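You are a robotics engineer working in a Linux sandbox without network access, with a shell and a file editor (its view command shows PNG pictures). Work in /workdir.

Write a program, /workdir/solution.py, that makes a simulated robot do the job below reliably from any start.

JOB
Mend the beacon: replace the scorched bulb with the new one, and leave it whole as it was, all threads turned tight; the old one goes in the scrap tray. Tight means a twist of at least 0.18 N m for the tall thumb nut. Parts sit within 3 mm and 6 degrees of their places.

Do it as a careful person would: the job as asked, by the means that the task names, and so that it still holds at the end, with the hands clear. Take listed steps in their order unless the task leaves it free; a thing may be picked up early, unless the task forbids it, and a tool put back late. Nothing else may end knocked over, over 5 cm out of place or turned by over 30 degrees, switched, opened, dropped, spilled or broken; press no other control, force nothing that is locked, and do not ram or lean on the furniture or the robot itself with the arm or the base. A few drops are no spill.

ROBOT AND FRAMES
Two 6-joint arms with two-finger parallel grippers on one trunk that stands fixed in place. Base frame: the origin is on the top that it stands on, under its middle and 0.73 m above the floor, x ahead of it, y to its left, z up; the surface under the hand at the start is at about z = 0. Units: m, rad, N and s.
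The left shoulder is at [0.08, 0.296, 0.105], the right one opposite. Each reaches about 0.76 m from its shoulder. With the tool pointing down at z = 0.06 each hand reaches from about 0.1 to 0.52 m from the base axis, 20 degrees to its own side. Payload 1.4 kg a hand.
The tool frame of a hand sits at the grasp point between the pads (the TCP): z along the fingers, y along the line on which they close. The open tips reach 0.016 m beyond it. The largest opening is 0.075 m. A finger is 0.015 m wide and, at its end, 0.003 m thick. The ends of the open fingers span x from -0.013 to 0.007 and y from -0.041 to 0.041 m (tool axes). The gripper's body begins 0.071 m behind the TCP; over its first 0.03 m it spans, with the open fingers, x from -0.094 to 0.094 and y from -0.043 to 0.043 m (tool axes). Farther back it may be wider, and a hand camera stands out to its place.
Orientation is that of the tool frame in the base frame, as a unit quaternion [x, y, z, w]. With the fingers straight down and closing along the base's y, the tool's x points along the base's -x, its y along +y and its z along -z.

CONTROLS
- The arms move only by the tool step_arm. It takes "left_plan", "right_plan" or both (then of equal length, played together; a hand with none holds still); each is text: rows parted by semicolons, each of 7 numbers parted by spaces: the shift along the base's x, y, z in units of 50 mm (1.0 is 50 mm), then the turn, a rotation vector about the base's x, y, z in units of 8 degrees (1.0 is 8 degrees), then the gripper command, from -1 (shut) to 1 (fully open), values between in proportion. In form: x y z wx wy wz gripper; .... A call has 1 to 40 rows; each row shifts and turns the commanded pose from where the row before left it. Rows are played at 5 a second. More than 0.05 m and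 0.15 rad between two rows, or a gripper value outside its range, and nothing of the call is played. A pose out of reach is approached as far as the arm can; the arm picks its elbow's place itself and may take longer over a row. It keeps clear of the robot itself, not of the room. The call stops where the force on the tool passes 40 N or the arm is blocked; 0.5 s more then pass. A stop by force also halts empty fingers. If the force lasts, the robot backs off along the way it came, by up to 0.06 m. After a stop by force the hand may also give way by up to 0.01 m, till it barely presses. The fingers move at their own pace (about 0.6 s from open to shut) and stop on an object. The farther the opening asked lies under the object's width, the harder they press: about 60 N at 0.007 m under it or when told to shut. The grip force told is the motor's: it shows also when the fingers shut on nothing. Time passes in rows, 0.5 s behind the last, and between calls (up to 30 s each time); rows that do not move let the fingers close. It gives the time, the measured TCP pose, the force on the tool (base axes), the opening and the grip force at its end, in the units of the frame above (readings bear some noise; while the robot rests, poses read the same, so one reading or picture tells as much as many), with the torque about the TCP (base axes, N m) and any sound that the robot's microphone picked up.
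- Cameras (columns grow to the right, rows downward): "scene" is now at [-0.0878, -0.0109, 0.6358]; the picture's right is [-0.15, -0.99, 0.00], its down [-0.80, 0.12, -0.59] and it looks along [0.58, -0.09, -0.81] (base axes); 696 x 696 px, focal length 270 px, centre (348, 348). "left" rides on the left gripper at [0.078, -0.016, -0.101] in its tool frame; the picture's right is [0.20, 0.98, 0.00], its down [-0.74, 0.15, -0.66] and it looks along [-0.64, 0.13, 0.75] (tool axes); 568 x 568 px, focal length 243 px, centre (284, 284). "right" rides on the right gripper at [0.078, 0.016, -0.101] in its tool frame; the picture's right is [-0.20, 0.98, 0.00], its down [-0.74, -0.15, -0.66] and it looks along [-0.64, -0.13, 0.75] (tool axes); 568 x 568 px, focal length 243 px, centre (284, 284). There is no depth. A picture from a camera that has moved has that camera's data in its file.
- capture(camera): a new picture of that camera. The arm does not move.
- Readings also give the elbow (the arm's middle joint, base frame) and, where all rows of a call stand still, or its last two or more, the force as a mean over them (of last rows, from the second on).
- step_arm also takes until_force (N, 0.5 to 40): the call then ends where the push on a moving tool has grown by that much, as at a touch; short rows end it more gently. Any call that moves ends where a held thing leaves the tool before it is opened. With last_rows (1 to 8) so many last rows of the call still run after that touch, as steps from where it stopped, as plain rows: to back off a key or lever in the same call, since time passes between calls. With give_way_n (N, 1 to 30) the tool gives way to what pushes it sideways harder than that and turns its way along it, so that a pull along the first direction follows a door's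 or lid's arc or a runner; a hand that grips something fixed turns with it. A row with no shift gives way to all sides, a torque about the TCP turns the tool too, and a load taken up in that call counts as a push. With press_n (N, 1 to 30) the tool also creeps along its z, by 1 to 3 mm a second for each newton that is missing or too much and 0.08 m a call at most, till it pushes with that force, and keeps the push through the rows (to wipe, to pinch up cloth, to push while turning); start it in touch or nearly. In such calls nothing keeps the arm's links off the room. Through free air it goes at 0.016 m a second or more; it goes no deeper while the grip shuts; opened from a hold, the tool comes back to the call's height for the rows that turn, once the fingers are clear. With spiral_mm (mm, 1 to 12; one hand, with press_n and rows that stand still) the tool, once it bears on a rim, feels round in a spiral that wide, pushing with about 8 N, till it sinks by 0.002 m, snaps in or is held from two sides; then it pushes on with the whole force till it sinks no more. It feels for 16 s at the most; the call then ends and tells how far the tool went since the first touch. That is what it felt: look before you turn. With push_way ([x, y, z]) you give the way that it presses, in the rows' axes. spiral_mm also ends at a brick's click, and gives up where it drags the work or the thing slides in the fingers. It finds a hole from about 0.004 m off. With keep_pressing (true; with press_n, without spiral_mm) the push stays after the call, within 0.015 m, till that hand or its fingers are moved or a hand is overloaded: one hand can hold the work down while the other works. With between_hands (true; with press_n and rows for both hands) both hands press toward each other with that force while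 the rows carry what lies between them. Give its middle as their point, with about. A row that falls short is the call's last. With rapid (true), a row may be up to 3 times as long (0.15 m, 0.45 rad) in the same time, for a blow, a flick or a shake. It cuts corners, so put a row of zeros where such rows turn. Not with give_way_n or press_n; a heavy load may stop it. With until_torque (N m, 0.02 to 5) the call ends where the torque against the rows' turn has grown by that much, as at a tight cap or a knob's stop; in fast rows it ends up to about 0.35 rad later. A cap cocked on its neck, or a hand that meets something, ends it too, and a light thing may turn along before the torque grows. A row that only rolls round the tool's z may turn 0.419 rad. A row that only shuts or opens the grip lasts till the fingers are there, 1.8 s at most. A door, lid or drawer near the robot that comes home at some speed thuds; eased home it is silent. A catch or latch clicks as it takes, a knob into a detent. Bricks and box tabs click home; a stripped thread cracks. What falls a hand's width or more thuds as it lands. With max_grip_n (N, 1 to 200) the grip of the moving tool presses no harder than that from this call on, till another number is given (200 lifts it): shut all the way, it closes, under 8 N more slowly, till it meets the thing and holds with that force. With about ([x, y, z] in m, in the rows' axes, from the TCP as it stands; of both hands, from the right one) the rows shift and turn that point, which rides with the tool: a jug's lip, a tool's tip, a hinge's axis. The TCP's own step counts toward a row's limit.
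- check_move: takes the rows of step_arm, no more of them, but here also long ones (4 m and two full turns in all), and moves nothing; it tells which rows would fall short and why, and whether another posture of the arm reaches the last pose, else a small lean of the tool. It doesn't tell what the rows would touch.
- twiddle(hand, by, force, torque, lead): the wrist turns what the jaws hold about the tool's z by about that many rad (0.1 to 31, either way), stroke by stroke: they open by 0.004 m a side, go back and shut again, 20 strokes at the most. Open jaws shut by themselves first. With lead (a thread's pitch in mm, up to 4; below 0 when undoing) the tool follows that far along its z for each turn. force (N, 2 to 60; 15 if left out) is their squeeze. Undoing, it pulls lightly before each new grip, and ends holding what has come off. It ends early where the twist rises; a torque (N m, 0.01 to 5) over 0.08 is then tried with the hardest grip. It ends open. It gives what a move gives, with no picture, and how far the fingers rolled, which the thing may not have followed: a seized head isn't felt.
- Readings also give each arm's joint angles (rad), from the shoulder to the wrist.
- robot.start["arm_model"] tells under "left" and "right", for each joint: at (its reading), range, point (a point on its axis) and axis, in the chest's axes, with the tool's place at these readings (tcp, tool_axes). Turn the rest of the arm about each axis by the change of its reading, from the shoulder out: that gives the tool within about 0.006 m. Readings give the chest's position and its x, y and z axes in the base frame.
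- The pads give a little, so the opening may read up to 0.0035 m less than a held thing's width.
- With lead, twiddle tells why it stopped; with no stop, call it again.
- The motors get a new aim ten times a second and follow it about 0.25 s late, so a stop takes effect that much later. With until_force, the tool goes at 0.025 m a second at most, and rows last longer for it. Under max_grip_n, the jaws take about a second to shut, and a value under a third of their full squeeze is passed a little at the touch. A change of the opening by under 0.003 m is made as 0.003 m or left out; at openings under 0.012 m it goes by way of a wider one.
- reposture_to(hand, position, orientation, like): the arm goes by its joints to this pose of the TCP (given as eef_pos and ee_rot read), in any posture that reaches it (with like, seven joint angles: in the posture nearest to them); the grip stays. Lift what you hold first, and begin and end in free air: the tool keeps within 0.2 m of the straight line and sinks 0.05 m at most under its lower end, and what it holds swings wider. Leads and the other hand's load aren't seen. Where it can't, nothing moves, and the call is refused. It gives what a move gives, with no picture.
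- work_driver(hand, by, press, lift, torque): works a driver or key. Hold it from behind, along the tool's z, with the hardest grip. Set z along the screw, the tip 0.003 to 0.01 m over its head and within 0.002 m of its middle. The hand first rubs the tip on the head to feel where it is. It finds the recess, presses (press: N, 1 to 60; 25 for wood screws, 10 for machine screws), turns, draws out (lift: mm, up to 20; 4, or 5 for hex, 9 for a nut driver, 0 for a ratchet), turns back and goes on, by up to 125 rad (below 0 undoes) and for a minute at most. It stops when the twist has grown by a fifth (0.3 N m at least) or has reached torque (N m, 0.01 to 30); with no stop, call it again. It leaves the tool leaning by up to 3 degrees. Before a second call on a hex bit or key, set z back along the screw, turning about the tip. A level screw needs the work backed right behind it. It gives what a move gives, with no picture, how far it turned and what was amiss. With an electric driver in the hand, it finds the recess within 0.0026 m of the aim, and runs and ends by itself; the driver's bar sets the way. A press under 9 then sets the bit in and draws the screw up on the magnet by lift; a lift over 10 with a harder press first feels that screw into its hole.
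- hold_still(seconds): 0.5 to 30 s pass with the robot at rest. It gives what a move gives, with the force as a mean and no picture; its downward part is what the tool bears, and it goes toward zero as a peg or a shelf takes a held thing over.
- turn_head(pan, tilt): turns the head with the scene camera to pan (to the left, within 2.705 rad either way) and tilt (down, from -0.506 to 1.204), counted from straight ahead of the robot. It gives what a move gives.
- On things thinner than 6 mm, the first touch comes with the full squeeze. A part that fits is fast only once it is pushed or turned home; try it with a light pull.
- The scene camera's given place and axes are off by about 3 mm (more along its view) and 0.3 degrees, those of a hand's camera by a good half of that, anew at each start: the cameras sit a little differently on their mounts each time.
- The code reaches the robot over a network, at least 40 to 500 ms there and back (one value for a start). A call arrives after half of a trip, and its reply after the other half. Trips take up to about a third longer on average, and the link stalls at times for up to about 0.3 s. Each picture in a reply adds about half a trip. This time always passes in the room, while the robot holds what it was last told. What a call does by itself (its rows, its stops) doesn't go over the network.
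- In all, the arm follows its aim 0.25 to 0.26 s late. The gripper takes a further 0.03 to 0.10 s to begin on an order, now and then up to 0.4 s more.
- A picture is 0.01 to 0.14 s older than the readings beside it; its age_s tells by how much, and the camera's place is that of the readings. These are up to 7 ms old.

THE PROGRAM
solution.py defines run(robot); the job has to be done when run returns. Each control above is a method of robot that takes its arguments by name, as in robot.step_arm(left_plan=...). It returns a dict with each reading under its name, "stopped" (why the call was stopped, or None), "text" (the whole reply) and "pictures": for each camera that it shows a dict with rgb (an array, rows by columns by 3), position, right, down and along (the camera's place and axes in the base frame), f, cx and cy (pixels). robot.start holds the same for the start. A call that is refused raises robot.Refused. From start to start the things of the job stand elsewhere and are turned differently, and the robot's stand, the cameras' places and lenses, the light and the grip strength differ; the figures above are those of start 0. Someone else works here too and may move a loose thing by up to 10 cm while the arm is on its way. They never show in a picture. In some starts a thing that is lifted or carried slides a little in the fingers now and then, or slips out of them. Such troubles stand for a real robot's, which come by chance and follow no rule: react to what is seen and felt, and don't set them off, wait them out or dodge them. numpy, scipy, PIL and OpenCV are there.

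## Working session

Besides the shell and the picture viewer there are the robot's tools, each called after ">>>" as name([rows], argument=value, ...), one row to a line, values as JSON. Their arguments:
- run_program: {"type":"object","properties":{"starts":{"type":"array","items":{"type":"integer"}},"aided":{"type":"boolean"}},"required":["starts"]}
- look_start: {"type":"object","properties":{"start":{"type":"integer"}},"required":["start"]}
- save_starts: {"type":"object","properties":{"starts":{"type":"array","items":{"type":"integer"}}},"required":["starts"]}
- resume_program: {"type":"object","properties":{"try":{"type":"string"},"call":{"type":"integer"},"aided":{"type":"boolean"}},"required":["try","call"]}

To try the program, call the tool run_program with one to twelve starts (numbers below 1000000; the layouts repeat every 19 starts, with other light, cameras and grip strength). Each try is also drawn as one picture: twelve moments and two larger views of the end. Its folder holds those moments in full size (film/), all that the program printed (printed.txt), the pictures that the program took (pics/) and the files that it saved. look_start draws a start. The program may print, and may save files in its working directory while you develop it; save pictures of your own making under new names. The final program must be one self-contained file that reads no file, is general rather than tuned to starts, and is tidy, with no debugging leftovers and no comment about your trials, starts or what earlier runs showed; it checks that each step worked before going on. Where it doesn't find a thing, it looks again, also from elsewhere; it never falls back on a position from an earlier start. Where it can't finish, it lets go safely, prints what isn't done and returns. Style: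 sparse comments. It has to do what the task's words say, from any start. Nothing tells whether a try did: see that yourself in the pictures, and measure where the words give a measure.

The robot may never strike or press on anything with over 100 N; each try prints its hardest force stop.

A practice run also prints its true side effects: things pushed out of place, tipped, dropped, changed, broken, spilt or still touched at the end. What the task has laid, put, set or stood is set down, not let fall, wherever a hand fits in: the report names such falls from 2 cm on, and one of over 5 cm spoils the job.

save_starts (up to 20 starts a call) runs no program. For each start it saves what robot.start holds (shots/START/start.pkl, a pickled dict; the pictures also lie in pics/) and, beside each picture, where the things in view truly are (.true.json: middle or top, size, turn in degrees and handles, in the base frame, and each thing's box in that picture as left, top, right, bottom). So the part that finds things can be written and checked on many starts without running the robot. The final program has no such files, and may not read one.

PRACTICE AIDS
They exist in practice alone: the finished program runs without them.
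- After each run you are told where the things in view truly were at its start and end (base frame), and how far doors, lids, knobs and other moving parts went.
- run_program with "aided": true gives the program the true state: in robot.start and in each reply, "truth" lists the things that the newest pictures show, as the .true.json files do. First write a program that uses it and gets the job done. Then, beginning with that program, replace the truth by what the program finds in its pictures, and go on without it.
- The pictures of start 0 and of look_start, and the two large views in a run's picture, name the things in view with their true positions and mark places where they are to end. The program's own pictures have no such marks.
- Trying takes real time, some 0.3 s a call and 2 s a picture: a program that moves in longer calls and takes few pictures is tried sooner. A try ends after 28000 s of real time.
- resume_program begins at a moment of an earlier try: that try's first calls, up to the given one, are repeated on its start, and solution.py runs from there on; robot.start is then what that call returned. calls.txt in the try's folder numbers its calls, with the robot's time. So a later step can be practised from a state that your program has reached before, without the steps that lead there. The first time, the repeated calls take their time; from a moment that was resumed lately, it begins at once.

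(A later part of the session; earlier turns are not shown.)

View /workdir/v/hidden.png

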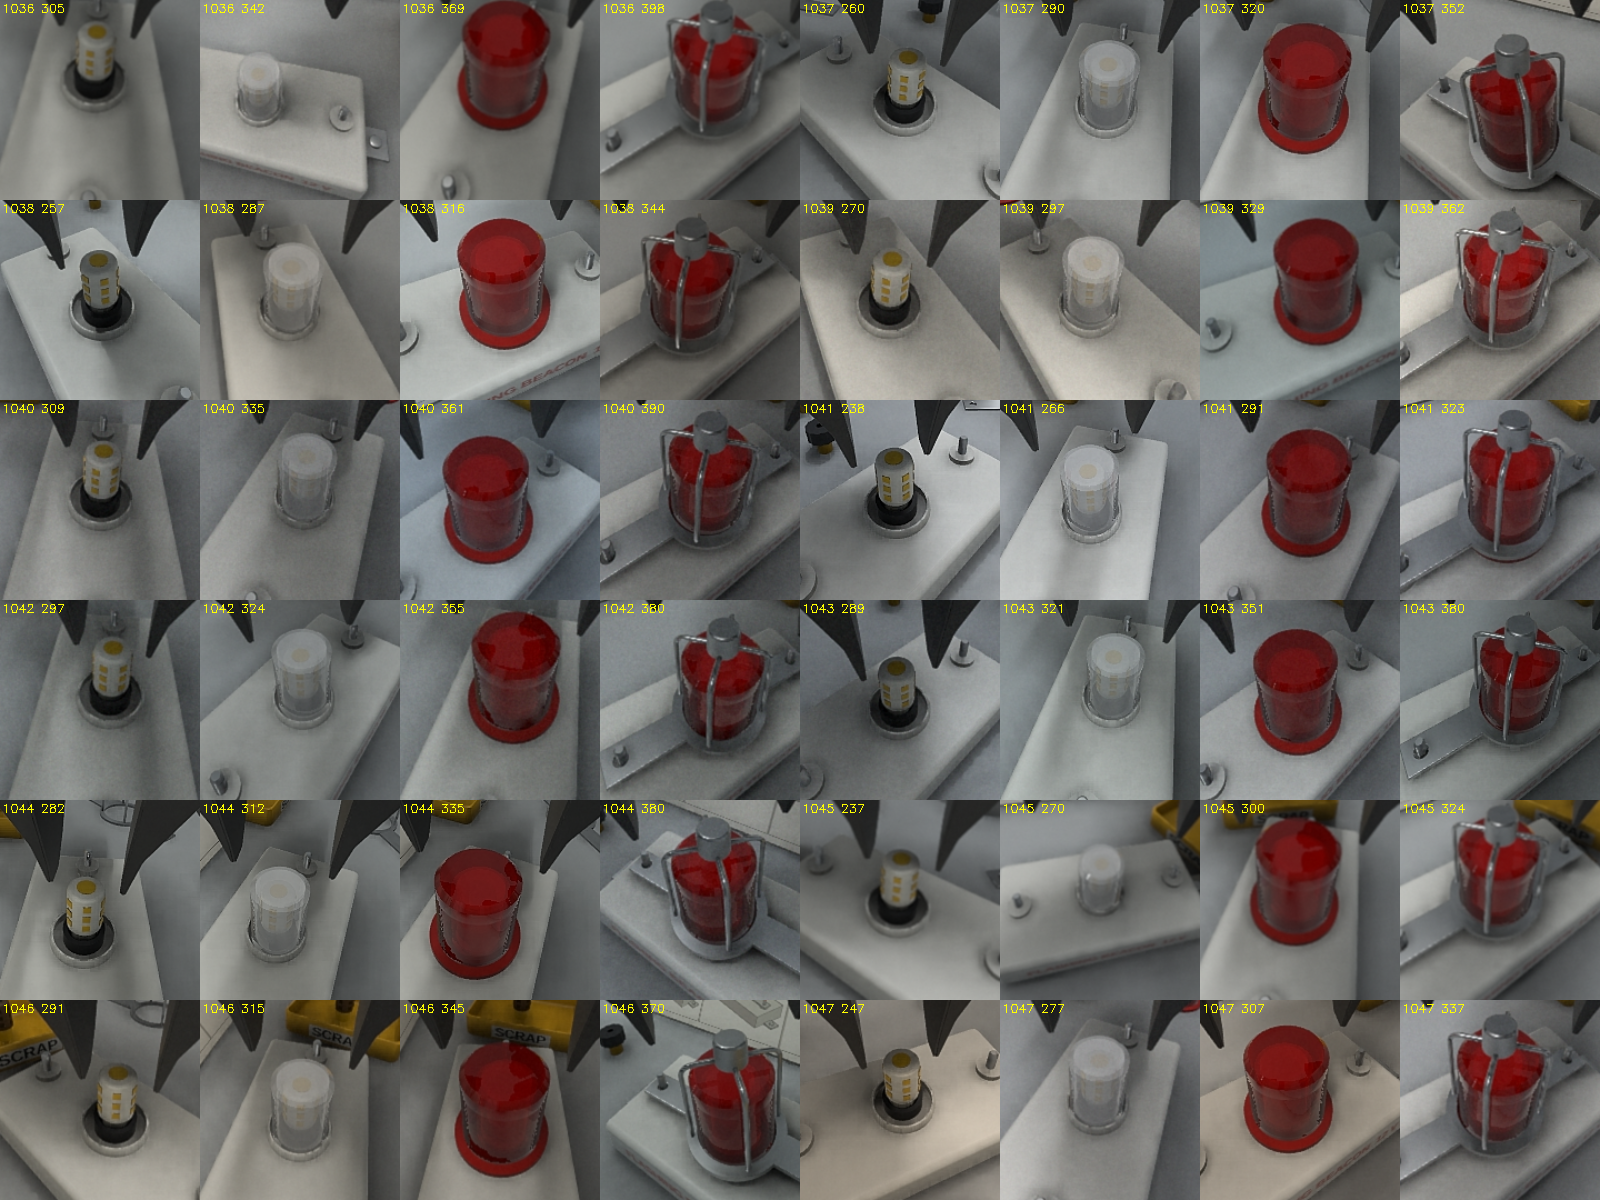

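>>> run_program(starts=[1048,1049,1050,1051,1052,1053,1054,1055,1056,1057,1058,1059])

```text
start 1048: the program ran to its end; ended at 1265 s after 413 calls; force stops 0; side effects: none; picture: runs/042_start1048/film.png
truly, at the start (base frame, m): red lens middle [0.163, 0.106, 0.055], turned -45.0 degrees; wire guard middle [0.163, 0.106, 0.067], turned -45.0 degrees; new bulb middle [0.29, 0.156, 0.01], turned 176.0 degrees; tall thumb nut middle [0.117, 0.151, 0.049], turned -45.0 degrees; tall thumb nut middle [0.208, 0.061, 0.049], turned -45.0 degrees; scrap tray inside top [0.382, 0.042, 0.004], turned -45.0 degrees; leaflet middle [0.389, 0.268, 0.133], turned -47.0 degrees; scrap tray middle [0.382, 0.042, 0.013], turned -45.0 degrees
truly, at the end (base frame, m): red lens middle [0.163, 0.107, 0.055], turned -45.0 degrees; wire guard middle [0.162, 0.107, 0.067], turned -45.0 degrees; tall thumb nut middle [0.117, 0.151, 0.049], turned -135.0 degrees; tall thumb nut middle [0.208, 0.061, 0.049], turned -25.0 degrees; scorched bulb middle [0.387, 0.04, 0.024], turned -38.0 degrees; scrap tray inside top [0.382, 0.042, 0.004], turned -45.0 degrees; leaflet middle [0.389, 0.268, 0.133], turned -47.0 degrees; scrap tray middle [0.382, 0.042, 0.013], turned -45.0 degrees; standby battery middle [-0.046, 0.456, 0.029], turned -45.0 degrees
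The beacon is mended.

start 1049: the program ran to its end; ended at 1335 s after 428 calls; force stops 0; side effects: none; picture: runs/042_start1049/film.png
truly, at the start (base frame, m): red lens middle [0.163, 0.106, 0.055], turned -45.0 degrees; wire guard middle [0.163, 0.106, 0.067], turned -45.0 degrees; new bulb middle [0.084, 0.043, 0.01], turned 72.0 degrees; tall thumb nut middle [0.117, 0.151, 0.049], turned -45.0 degrees; tall thumb nut middle [0.208, 0.061, 0.049], turned -45.0 degrees; scrap tray inside top [0.382, 0.042, 0.004], turned -45.0 degrees; leaflet middle [0.351, 0.301, 0.133], turned -45.0 degrees; scrap tray middle [0.382, 0.042, 0.013], turned -45.0 degrees
truly, at the end (base frame, m): red lens middle [0.163, 0.106, 0.055], turned -46.0 degrees; wire guard middle [0.163, 0.105, 0.067], turned -45.0 degrees; tall thumb nut middle [0.117, 0.151, 0.049], turned -70.0 degrees; tall thumb nut middle [0.208, 0.061, 0.049], turned -27.0 degrees; scorched bulb middle [0.379, 0.041, 0.024], turned -38.0 degrees; scrap tray inside top [0.382, 0.042, 0.004], turned -45.0 degrees; leaflet middle [0.351, 0.301, 0.133], turned -45.0 degrees; scrap tray middle [0.382, 0.042, 0.013], turned -45.0 degrees; standby battery middle [-0.046, 0.456, 0.029], turned -45.0 degrees; standby battery middle [-0.088, 0.499, 0.029], turned -45.0 degrees
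The beacon is mended.

start 1050: the program ran to its end; ended at 1251 s after 419 calls; force stops 0; side effects: none; picture: runs/042_start1050/film.png
truly, at the start (base frame, m): red lens middle [0.34, 0.01, 0.055], turned -90.0 degrees; wire guard middle [0.34, 0.01, 0.067], turned -90.0 degrees; new bulb middle [0.169, 0.005, 0.01], turned 11.0 degrees; tall thumb nut middle [0.34, 0.074, 0.049], turned -90.0 degrees; tall thumb nut middle [0.34, -0.054, 0.049], turned -90.0 degrees; scrap tray inside top [0.45, -0.19, 0.004], turned -90.0 degrees; standby battery middle [0.44, 0.405, 0.029], turned -90.0 degrees; scrap tray middle [0.45, -0.19, 0.013], turned -90.0 degrees; red clamp bar middle [0.325, 0.425, 0.005], turned -90.0 degrees; standby battery middle [0.44, 0.465, 0.029], turned -90.0 degrees; clear fuse cover middle [0.235, 0.43, 0.015], turned -90.0 degrees; brass thumb nut middle [0.235, 0.53, 0.009], turned 90.0 degrees; leaflet middle [0.626, 0.041, 0.133], turned -91.0 degrees; brass thumb nut middle [0.235, 0.59, 0.009], turned 90.0 degrees
truly, at the end (base frame, m): red lens middle [0.34, 0.01, 0.055], turned -85.0 degrees; wire guard middle [0.339, 0.011, 0.067], turned -90.0 degrees; tall thumb nut middle [0.34, 0.074, 0.049], turned 102.0 degrees; tall thumb nut middle [0.34, -0.054, 0.049], turned -52.0 degrees; scorched bulb middle [0.454, -0.188, 0.024], turned -14.0 degrees; scrap tray inside top [0.45, -0.19, 0.004], turned -90.0 degrees; clear fuse cover middle [0.235, 0.43, 0.015], turned -90.0 degrees; red clamp bar middle [0.325, 0.425, 0.005], turned -90.0 degrees; standby battery middle [0.44, 0.405, 0.029], turned -90.0 degrees; brass thumb nut middle [0.235, 0.53, 0.009], turned 90.0 degrees; scrap tray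 middle [0.45, -0.19, 0.013], turned -90.0 degrees; standby battery middle [0.44, 0.465, 0.029], turned -90.0 degrees; brass thumb nut middle [0.235, 0.59, 0.009], turned 90.0 degrees
The beacon is mended.

start 1051: the program ran to its end; ended at 1236 s after 423 calls; force stops 0; side effects: none; picture: runs/042_start1051/film.png
truly, at the start (base frame, m): red lens middle [0.29, 0.01, 0.055], turned -90.0 degrees; wire guard middle [0.29, 0.01, 0.067], turned -90.0 degrees; new bulb middle [0.235, 0.061, 0.01], turned 101.0 degrees; tall thumb nut middle [0.29, 0.074, 0.049], turned -90.0 degrees; tall thumb nut middle [0.29, -0.054, 0.049], turned -90.0 degrees; scrap tray inside top [0.4, -0.19, 0.004], turned -90.0 degrees; scrap tray middle [0.4, -0.19, 0.013], turned -90.0 degrees; leaflet middle [0.529, 0.112, 0.133], turned -77.0 degrees; standby battery middle [0.39, 0.405, 0.029], turned -90.0 degrees; red clamp bar middle [0.275, 0.425, 0.005], turned -90.0 degrees; standby battery middle [0.39, 0.465, 0.029], turned -90.0 degrees; clear fuse cover middle [0.185, 0.43, 0.015], turned -90.0 degrees; brass thumb nut middle [0.185, 0.53, 0.009], turned 90.0 degrees; brass thumb nut middle [0.185, 0.59, 0.009], turned 90.0 degrees
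truly, at the end (base frame, m): red lens middle [0.289, 0.01, 0.055], turned -88.0 degrees; wire guard middle [0.29, 0.009, 0.067], turned -89.0 degrees; tall thumb nut middle [0.29, 0.074, 0.049], turned -109.0 degrees; tall thumb nut middle [0.29, -0.054, 0.049], turned -60.0 degrees; scorched bulb middle [0.402, -0.191, 0.024], turned -23.0 degrees; scrap tray inside top [0.4, -0.19, 0.004], turned -90.0 degrees; clear fuse cover middle [0.185, 0.43, 0.015], turned -90.0 degrees; red clamp bar middle [0.275, 0.425, 0.005], turned -90.0 degrees; standby battery middle [0.39, 0.405, 0.029], turned -90.0 degrees; scrap tray middle [0.4, -0.19, 0.013], turned -90.0 degrees; standby battery middle [0.39, 0.465, 0.029], turned -90.0 degrees; brass thumb nut middle [0.185, 0.53, 0.009], turned 90.0 degrees; leaflet middle [0.529, 0.112, 0.133], turned -77.0 degrees; brass thumb nut middle [0.185, 0.59, 0.009], turned 90.0 degrees
The beacon is mended.

start 1052: the program ran to its end; ended at 1239 s after 439 calls; force stops 0; side effects: none; picture: runs/042_start1052/film.png
truly, at the start (base frame, m): red lens middle [0.24, -0.04, 0.055], turned -90.0 degrees; wire guard middle [0.24, -0.04, 0.067], turned -90.0 degrees; new bulb middle [0.111, -0.016, 0.01], turned -155.0 degrees; tall thumb nut middle [0.24, 0.024, 0.049], turned -90.0 degrees; tall thumb nut middle [0.24, -0.104, 0.049], turned -90.0 degrees; scrap tray inside top [0.35, -0.24, 0.004], turned -90.0 degrees; scrap tray middle [0.35, -0.24, 0.013], turned -90.0 degrees; standby battery middle [0.34, 0.355, 0.029], turned -90.0 degrees; standby battery middle [0.34, 0.415, 0.029], turned -90.0 degrees; red clamp bar middle [0.225, 0.375, 0.005], turned -90.0 degrees; leaflet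 middle [0.459, 0.06, 0.133], turned -85.0 degrees; leaflet middle [0.529, 0.65, 0.133], turned -90.0 degrees
truly, at the end (base frame, m): red lens middle [0.24, -0.04, 0.055], turned -90.0 degrees; wire guard middle [0.239, -0.039, 0.067], turned -90.0 degrees; tall thumb nut middle [0.24, 0.024, 0.049], turned -65.0 degrees; tall thumb nut middle [0.24, -0.104, 0.049], turned 44.0 degrees; scorched bulb middle [0.355, -0.245, 0.024], turned -29.0 degrees; scrap tray inside top [0.35, -0.24, 0.004], turned -90.0 degrees; standby battery middle [0.34, 0.355, 0.029], turned -90.0 degrees; red clamp bar middle [0.225, 0.375, 0.005], turned -90.0 degrees; scrap tray middle [0.35, -0.24, 0.013], turned -90.0 degrees; clear fuse cover middle [0.135, 0.38, 0.015], turned -90.0 degrees; standby battery middle [0.34, 0.415, 0.029], turned -90.0 degrees; leaflet middle [0.459, 0.06, 0.133], turned -85.0 degrees
The beacon is mended.

start 1053: the program ran to its end; ended at 1402 s after 458 calls; force stops 0; side effects: none; picture: runs/042_start1053/film.png
truly, at the start (base frame, m): red lens middle [0.24, 0.01, 0.055], turned -90.0 degrees; wire guard middle [0.24, 0.01, 0.067], turned -90.0 degrees; new bulb middle [0.331, 0.21, 0.01], turned -94.0 degrees; tall thumb nut middle [0.24, 0.074, 0.049], turned -90.0 degrees; tall thumb nut middle [0.24, -0.054, 0.049], turned -90.0 degrees; scrap tray inside top [0.35, -0.19, 0.004], turned -90.0 degrees; standby battery middle [0.34, 0.405, 0.029], turned -90.0 degrees; scrap tray middle [0.35, -0.19, 0.013], turned -90.0 degrees; standby battery middle [0.34, 0.465, 0.029], turned -90.0 degrees; red clamp bar middle [0.225, 0.425, 0.005], turned -90.0 degrees; clear fuse cover middle [0.135, 0.43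, 0.015], turned -90.0 degrees; leaflet middle [0.529, 0.01, 0.133], turned -90.0 degrees; brass thumb nut middle [0.135, 0.53, 0.009], turned 90.0 degrees; brass thumb nut middle [0.135, 0.59, 0.009], turned 90.0 degrees; leaflet middle [0.529, 0.7, 0.133], turned -90.0 degrees
truly, at the end (base frame, m): red lens middle [0.24, 0.01, 0.055], turned -90.0 degrees; wire guard middle [0.24, 0.011, 0.067], turned -90.0 degrees; tall thumb nut middle [0.24, 0.074, 0.049], turned 148.0 degrees; tall thumb nut middle [0.24, -0.054, 0.049], turned -56.0 degrees; scorched bulb middle [0.354, -0.189, 0.024], turned -20.0 degrees; scrap tray inside top [0.35, -0.19, 0.004], turned -90.0 degrees; standby battery middle [0.34, 0.405, 0.029], turned -90.0 degrees; red clamp bar middle [0.225, 0.425, 0.005], turned -90.0 degrees; clear fuse cover middle [0.135, 0.43, 0.015], turned -90.0 degrees; scrap tray middle [0.35, -0.19, 0.013], turned -90.0 degrees; standby battery middle [0.34, 0.465, 0.029], turned -90.0 degrees; brass thumb nut middle [0.135, 0.53, 0.009], turned 90.0 degrees; brass thumb nut middle [0.135, 0.59, 0.009], turned 90.0 degrees; leaflet middle [0.529, 0.01, 0.133], turned -90.0 degrees
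bring the diffuser to the seat: the diffuser is no longer there
The beacon is mended.

start 1054: the program ran to its end; ended at 1094 s after 388 calls; force stops 0; side effects: none; picture: runs/042_start1054/film.png
truly, at the start (base frame, m): red lens middle [0.24, 0.01, 0.055], turned -90.0 degrees; wire guard middle [0.24, 0.01, 0.067], turned -90.0 degrees; new bulb middle [0.134, 0.185, 0.01], turned -110.0 degrees; tall thumb nut middle [0.24, 0.074, 0.049], turned -90.0 degrees; tall thumb nut middle [0.24, -0.054, 0.049], turned -90.0 degrees; scrap tray inside top [0.35, -0.19, 0.004], turned -90.0 degrees; standby battery middle [0.34, 0.405, 0.029], turned -90.0 degrees; scrap tray middle [0.35, -0.19, 0.013], turned -90.0 degrees; leaflet middle [0.411, 0.138, 0.133], turned -95.0 degrees; red clamp bar middle [0.225, 0.425, 0.005], turned -90.0 degrees; standby battery middle [0.34, 0.465, 0.029], turned -90.0 degrees; clear fuse cover middle [0.135, 0.43, 0.015], turned -90.0 degrees; brass thumb nut middle [0.135, 0.53, 0.009], turned 90.0 degrees; brass thumb nut middle [0.135, 0.59, 0.009], turned 90.0 degrees
truly, at the end (base frame, m): red lens middle [0.239, 0.009, 0.055], turned -90.0 degrees; wire guard middle [0.239, 0.011, 0.067], turned -90.0 degrees; tall thumb nut middle [0.24, 0.074, 0.049], turned 140.0 degrees; tall thumb nut middle [0.24, -0.054, 0.049], turned -66.0 degrees; scorched bulb middle [0.359, -0.189, 0.024], turned -30.0 degrees; scrap tray inside top [0.35, -0.19, 0.004], turned -90.0 degrees; standby battery middle [0.34, 0.405, 0.029], turned -90.0 degrees; red clamp bar middle [0.225, 0.425, 0.005], turned -90.0 degrees; clear fuse cover middle [0.135, 0.43, 0.015], turned -90.0 degrees; leaflet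 middle [0.411, 0.138, 0.133], turned -95.0 degrees; scrap tray middle [0.35, -0.19, 0.013], turned -90.0 degrees; standby battery middle [0.34, 0.465, 0.029], turned -90.0 degrees; brass thumb nut middle [0.135, 0.53, 0.009], turned 90.0 degrees; brass thumb nut middle [0.135, 0.59, 0.009], turned 90.0 degrees
The beacon is mended.

start 1055: the program ran to its end; ended at 1209 s after 435 calls; force stops 0; side effects: none; picture: runs/042_start1055/film.png
truly, at the start (base frame, m): red lens middle [0.24, 0.01, 0.055], turned -90.0 degrees; wire guard middle [0.24, 0.01, 0.067], turned -90.0 degrees; new bulb middle [0.137, -0.07, 0.01], turned 115.0 degrees; tall thumb nut middle [0.24, 0.074, 0.049], turned -90.0 degrees; tall thumb nut middle [0.24, -0.054, 0.049], turned -90.0 degrees; scrap tray inside top [0.35, -0.19, 0.004], turned -90.0 degrees; standby battery middle [0.34, 0.405, 0.029], turned -90.0 degrees; scrap tray middle [0.35, -0.19, 0.013], turned -90.0 degrees; standby battery middle [0.34, 0.465, 0.029], turned -90.0 degrees; red clamp bar middle [0.225, 0.425, 0.005], turned -90.0 degrees; leaflet middle [0.516, -0.042, 0.133], turned -88.0 degrees; clear fuse cover middle [0.135, 0.43, 0.015], turned -90.0 degrees; leaflet middle [0.529, 0.7, 0.133], turned -90.0 degrees
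truly, at the end (base frame, m): red lens middle [0.24, 0.01, 0.055], turned -90.0 degrees; wire guard middle [0.239, 0.011, 0.067], turned -90.0 degrees; tall thumb nut middle [0.24, 0.074, 0.049], turned 173.0 degrees; tall thumb nut middle [0.24, -0.054, 0.049], turned -66.0 degrees; scorched bulb middle [0.356, -0.19, 0.024], turned -30.0 degrees; scrap tray inside top [0.35, -0.19, 0.004], turned -90.0 degrees; standby battery middle [0.34, 0.405, 0.029], turned -90.0 degrees; red clamp bar middle [0.225, 0.425, 0.005], turned -90.0 degrees; scrap tray middle [0.35, -0.19, 0.013], turned -90.0 degrees; clear fuse cover middle [0.135, 0.43, 0.015], turned -90.0 degrees; standby battery middle [0.34, 0.465, 0.029], turned -90.0 degrees; leaflet middle [0.516, -0.042, 0.133], turned -88.0 degrees
bring the new bulb to the table: the right arm would come too near the robot
The beacon is mended.

start 1056: the program ran to its end; ended at 1188 s after 401 calls; force stops 0; side effects: none; picture: runs/042_start1056/film.png
truly, at the start (base frame, m): red lens middle [0.34, 0.01, 0.055], turned -90.0 degrees; wire guard middle [0.34, 0.01, 0.067], turned -90.0 degrees; new bulb middle [0.092, 0.041, 0.01], turned 46.0 degrees; tall thumb nut middle [0.34, 0.074, 0.049], turned -90.0 degrees; tall thumb nut middle [0.34, -0.054, 0.049], turned -90.0 degrees; scrap tray inside top [0.45, -0.19, 0.004], turned -90.0 degrees; standby battery middle [0.44, 0.405, 0.029], turned -90.0 degrees; scrap tray middle [0.45, -0.19, 0.013], turned -90.0 degrees; red clamp bar middle [0.325, 0.425, 0.005], turned -90.0 degrees; standby battery middle [0.44, 0.465, 0.029], turned -90.0 degrees; clear fuse cover middle [0.235, 0.43, 0.015], turned -90.0 degrees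; brass thumb nut middle [0.235, 0.53, 0.009], turned 90.0 degrees; leaflet middle [0.614, 0.03, 0.133], turned -88.0 degrees; brass thumb nut middle [0.235, 0.59, 0.009], turned 90.0 degrees
truly, at the end (base frame, m): red lens middle [0.34, 0.01, 0.055], turned -90.0 degrees; wire guard middle [0.34, 0.011, 0.067], turned -90.0 degrees; tall thumb nut middle [0.34, 0.074, 0.049], turned 65.0 degrees; tall thumb nut middle [0.34, -0.054, 0.049], turned -6.0 degrees; scorched bulb middle [0.447, -0.194, 0.024], turned -54.0 degrees; scrap tray inside top [0.45, -0.19, 0.004], turned -90.0 degrees; clear fuse cover middle [0.235, 0.43, 0.015], turned -90.0 degrees; red clamp bar middle [0.325, 0.425, 0.005], turned -90.0 degrees; standby battery middle [0.44, 0.405, 0.029], turned -90.0 degrees; brass thumb nut middle [0.235, 0.53, 0.009], turned 90.0 degrees; standby battery middle [0.44, 0.465, 0.029], turned -90.0 degrees; scrap tray middle [0.45, -0.19, 0.013], turned -90.0 degrees; brass thumb nut middle [0.235, 0.59, 0.009], turned 90.0 degrees
The beacon is mended.

start 1057: the program ran to its end; ended at 1169 s after 418 calls; force stops 0; side effects: none; picture: runs/042_start1057/film.png
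truly, at the start (base frame, m): red lens middle [0.24, 0.01, 0.055], turned -90.0 degrees; wire guard middle [0.24, 0.01, 0.067], turned -90.0 degrees; new bulb middle [0.115, -0.052, 0.01], turned 66.0 degrees; tall thumb nut middle [0.24, 0.074, 0.049], turned -90.0 degrees; tall thumb nut middle [0.24, -0.054, 0.049], turned -90.0 degrees; scrap tray inside top [0.35, -0.19, 0.004], turned -90.0 degrees; standby battery middle [0.34, 0.405, 0.029], turned -90.0 degrees; scrap tray middle [0.35, -0.19, 0.013], turned -90.0 degrees; standby battery middle [0.34, 0.465, 0.029], turned -90.0 degrees; red clamp bar middle [0.225, 0.425, 0.005], turned -90.0 degrees; clear fuse cover middle [0.135, 0.43, 0.015], turned -90.0 degrees; leaflet middle [0.519, -0.009, 0.133], turned -92.0 degrees; brass thumb nut middle [0.135, 0.53, 0.009], turned 90.0 degrees; leaflet middle [0.529, 0.7, 0.133], turned -90.0 degrees
truly, at the end (base frame, m): red lens middle [0.24, 0.009, 0.055], turned -90.0 degrees; wire guard middle [0.239, 0.011, 0.067], turned -90.0 degrees; tall thumb nut middle [0.24, 0.074, 0.049], turned 161.0 degrees; tall thumb nut middle [0.24, -0.054, 0.049], turned -59.0 degrees; scorched bulb middle [0.355, -0.182, 0.024], turned -54.0 degrees; scrap tray inside top [0.35, -0.19, 0.004], turned -90.0 degrees; standby battery middle [0.34, 0.405, 0.029], turned -90.0 degrees; red clamp bar middle [0.225, 0.425, 0.005], turned -90.0 degrees; clear fuse cover middle [0.135, 0.43, 0.015], turned -90.0 degrees; scrap tray middle [0.35, -0.19, 0.013], turned -90.0 degrees; standby battery middle [0.34, 0.465, 0.029], turned -90.0 degrees; brass thumb nut middle [0.135, 0.53, 0.009], turned 90.0 degrees; leaflet middle [0.519, -0.009, 0.133], turned -92.0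 degrees
bring the new bulb to the table: the grip on the new bulb reads 0.0000 m
The beacon is mended.

start 1058: the program ran to its end; ended at 1340 s after 429 calls; force stops 0; side effects: none; picture: runs/042_start1058/film.png
truly, at the start (base frame, m): red lens middle [0.24, 0.01, 0.055], turned -90.0 degrees; wire guard middle [0.24, 0.01, 0.067], turned -90.0 degrees; new bulb middle [0.294, 0.186, 0.01], turned 130.0 degrees; tall thumb nut middle [0.24, 0.074, 0.049], turned -90.0 degrees; tall thumb nut middle [0.24, -0.054, 0.049], turned -90.0 degrees; scrap tray inside top [0.35, -0.19, 0.004], turned -90.0 degrees; standby battery middle [0.34, 0.405, 0.029], turned -90.0 degrees; scrap tray middle [0.35, -0.19, 0.013], turned -90.0 degrees; standby battery middle [0.34, 0.465, 0.029], turned -90.0 degrees; red clamp bar middle [0.225, 0.425, 0.005], turned -90.0 degrees; leaflet middle [0.521, 0.015, 0.133], turned -91.0 degrees; clear fuse cover middle [0.135, 0.43, 0.015], turned -90.0 degrees; brass thumb nut middle [0.135, 0.53, 0.009], turned 90.0 degrees; brass thumb nut middle [0.135, 0.59, 0.009], turned 90.0 degrees; leaflet middle [0.529, 0.7, 0.133], turned -90.0 degrees
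truly, at the end (base frame, m): red lens middle [0.24, 0.01, 0.055], turned -90.0 degrees; wire guard middle [0.24, 0.011, 0.067], turned -90.0 degrees; tall thumb nut middle [0.24, 0.074, 0.049], turned -162.0 degrees; tall thumb nut middle [0.24, -0.054, 0.049], turned -66.0 degrees; scorched bulb middle [0.356, -0.186, 0.024], turned -45.0 degrees; scrap tray inside top [0.35, -0.19, 0.004], turned -90.0 degrees; standby battery middle [0.34, 0.405, 0.029], turned -90.0 degrees; red clamp bar middle [0.225, 0.425, 0.005], turned -90.0 degrees; clear fuse cover middle [0.135, 0.43, 0.015], turned -90.0 degrees; scrap tray middle [0.35, -0.19, 0.013], turned -90.0 degrees; standby battery middle [0.34, 0.465, 0.029], turned -90.0 degrees; brass thumb nut middle [0.135, 0.53, 0.009], turned 90.0 degrees; brass thumb nut middle [0.135, 0.59, 0.009], turned 90.0 degrees; leaflet middle [0.521, 0.015, 0.133], turned -91.0 degrees
The beacon is mended.

start 1059: the program ran to its end; ended at 1148 s after 418 calls; force stops 0; side effects: none; picture: runs/042_start1059/film.png
truly, at the start (base frame, m): red lens middle [0.24, 0.01, 0.055], turned -90.0 degrees; wire guard middle [0.24, 0.01, 0.067], turned -90.0 degrees; new bulb middle [0.281, 0.209, 0.01], turned -10.0 degrees; tall thumb nut middle [0.24, 0.074, 0.049], turned -90.0 degrees; tall thumb nut middle [0.24, -0.054, 0.049], turned -90.0 degrees; scrap tray inside top [0.35, -0.19, 0.004], turned -90.0 degrees; standby battery middle [0.34, 0.405, 0.029], turned -90.0 degrees; scrap tray middle [0.35, -0.19, 0.013], turned -90.0 degrees; standby battery middle [0.34, 0.465, 0.029], turned -90.0 degrees; red clamp bar middle [0.225, 0.425, 0.005], turned -90.0 degrees; leaflet middle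 [0.514, -0.023, 0.133], turned -91.0 degrees; clear fuse cover middle [0.135, 0.43, 0.015], turned -90.0 degrees; brass thumb nut middle [0.135, 0.53, 0.009], turned 90.0 degrees; brass thumb nut middle [0.135, 0.59, 0.009], turned 90.0 degrees; leaflet middle [0.529, 0.7, 0.133], turned -90.0 degrees
truly, at the end (base frame, m): red lens middle [0.24, 0.009, 0.055], turned -91.0 degrees; wire guard middle [0.239, 0.011, 0.067], turned -90.0 degrees; tall thumb nut middle [0.24, 0.074, 0.049], turned 122.0 degrees; tall thumb nut middle [0.24, -0.054, 0.049], turned -66.0 degrees; scorched bulb middle [0.357, -0.196, 0.024], turned -56.0 degrees; scrap tray inside top [0.35, -0.19, 0.004], turned -90.0 degrees; standby battery middle [0.34, 0.405, 0.029], turned -90.0 degrees; red clamp bar middle [0.225, 0.425, 0.005], turned -90.0 degrees; clear fuse cover middle [0.135, 0.43, 0.015], turned -90.0 degrees; scrap tray middle [0.35, -0.19, 0.013], turned -90.0 degrees; standby battery middle [0.34, 0.465, 0.029], turned -90.0 degrees; brass thumb nut middle [0.135, 0.53, 0.009], turned 90.0 degrees; brass thumb nut middle [0.135, 0.59, 0.009], turned 90.0 degrees; leaflet middle [0.514, -0.023, 0.133], turned -91.0 degrees
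bring the lens to the seat: the lens is no longer there
The beacon is mended.
```

```bash
cd /workdir && python t_hidden.py 042 1048:.163:.106 1049:.163:.106 1050:.34:.01 1051:.29:.01 1052:.24:-.04 1053:.24:.01 1054:.24:.01 1055:.24:.01 1056:.34:.01 1057:.24:.01 1058:.24:.01 1059:.24:.01; cmp solution.py runs/042_start1059/solution.py && cmp solution.py final_041.py && echo same; grep -n "#" solution.py | grep -v "# ----" | cut -c1-150; grep -n "^import\|^from" solution.py
```

```text
same
256:        self.slack = max(0.012, 0.27 * self.radius)  # room for sliding down in the fingers
694:            # What a wrist offset adds to the reach is made up for at the foot.
1392:            # Off-centre grips reach a part that lies close to something.
1547:TIGHT = 0.44  # N m as read: the 0.18 asked for, with room for the friction and noise in the reading
1711:        # The many wires of a lying guard match stray edges easily.
1770:            # The fingers hide most of a lying guard, which the search has only just measured.
1914:                # This low, the beacon's edges show through the diffuser and mislead the eye.
2:import contextlib
3:import copy
5:import cv2
6:import numpy as np
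7:from scipy.ndimage import map_coordinates
8:from scipy.spatial import ConvexHull
9:from scipy.spatial.transform import Rotation
```

View /workdir/v/hidden.png

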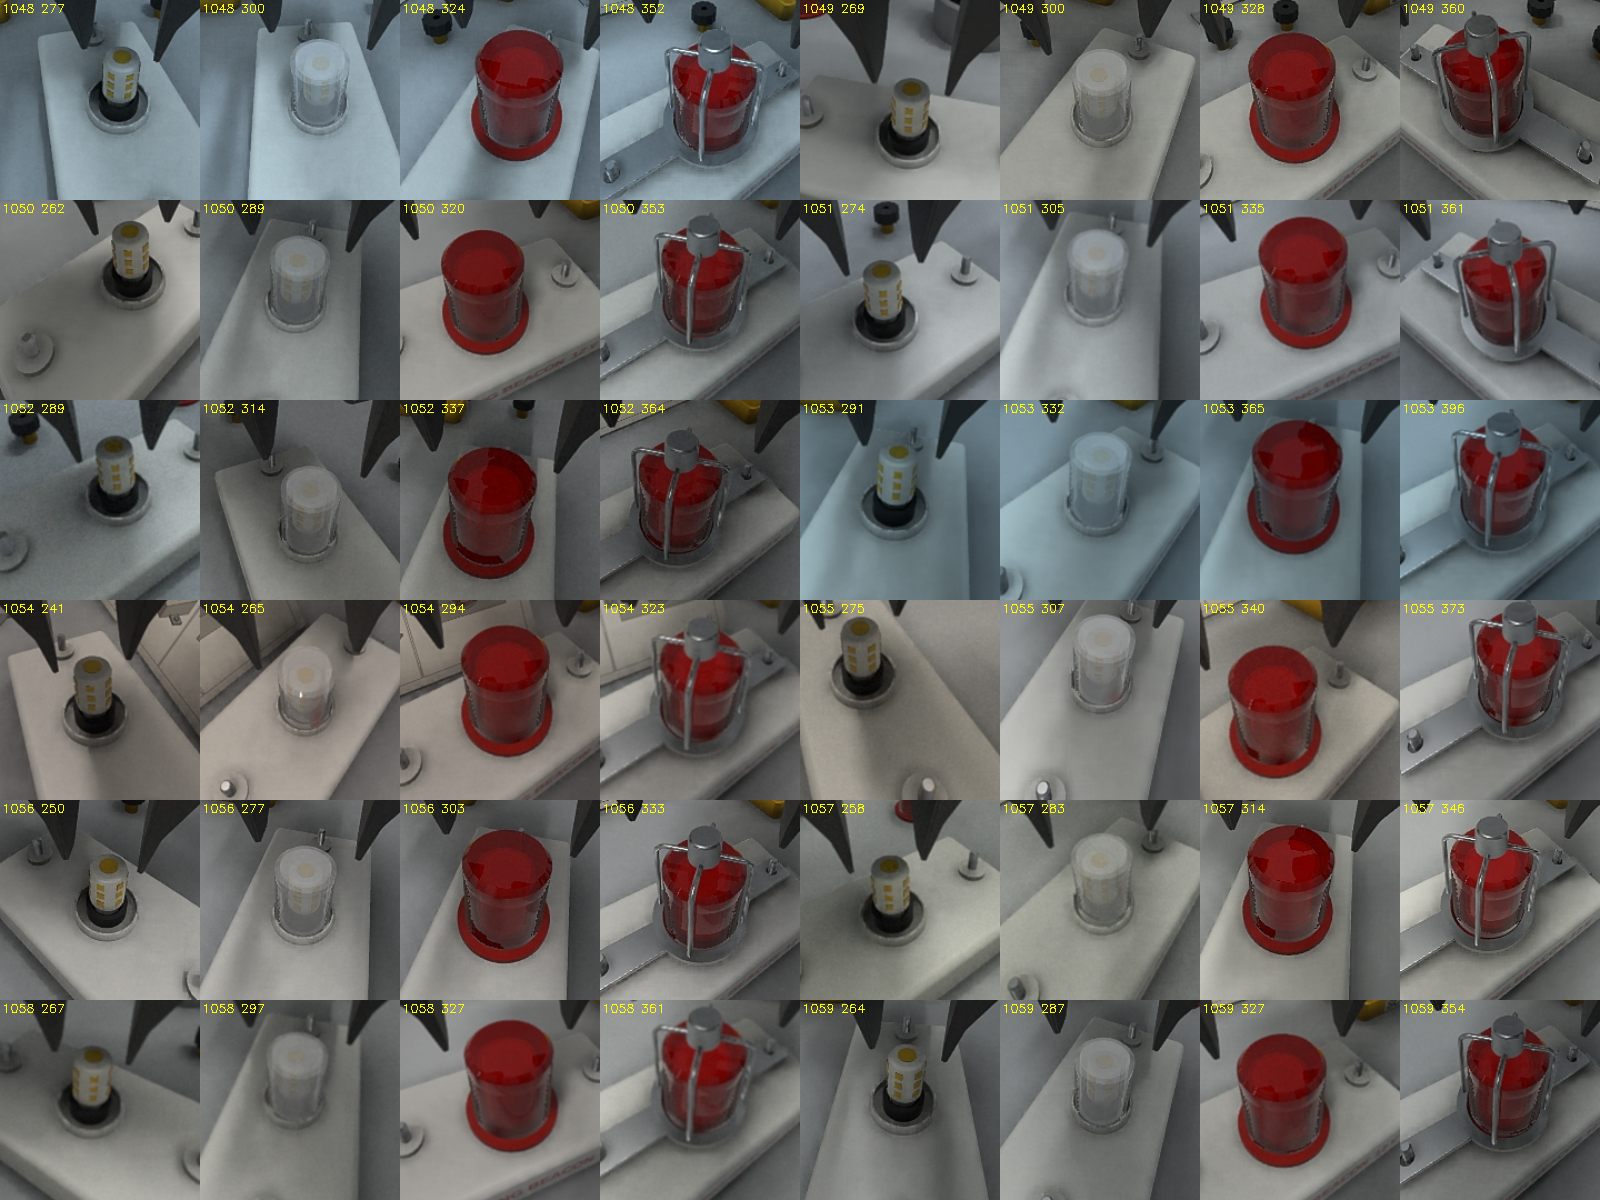

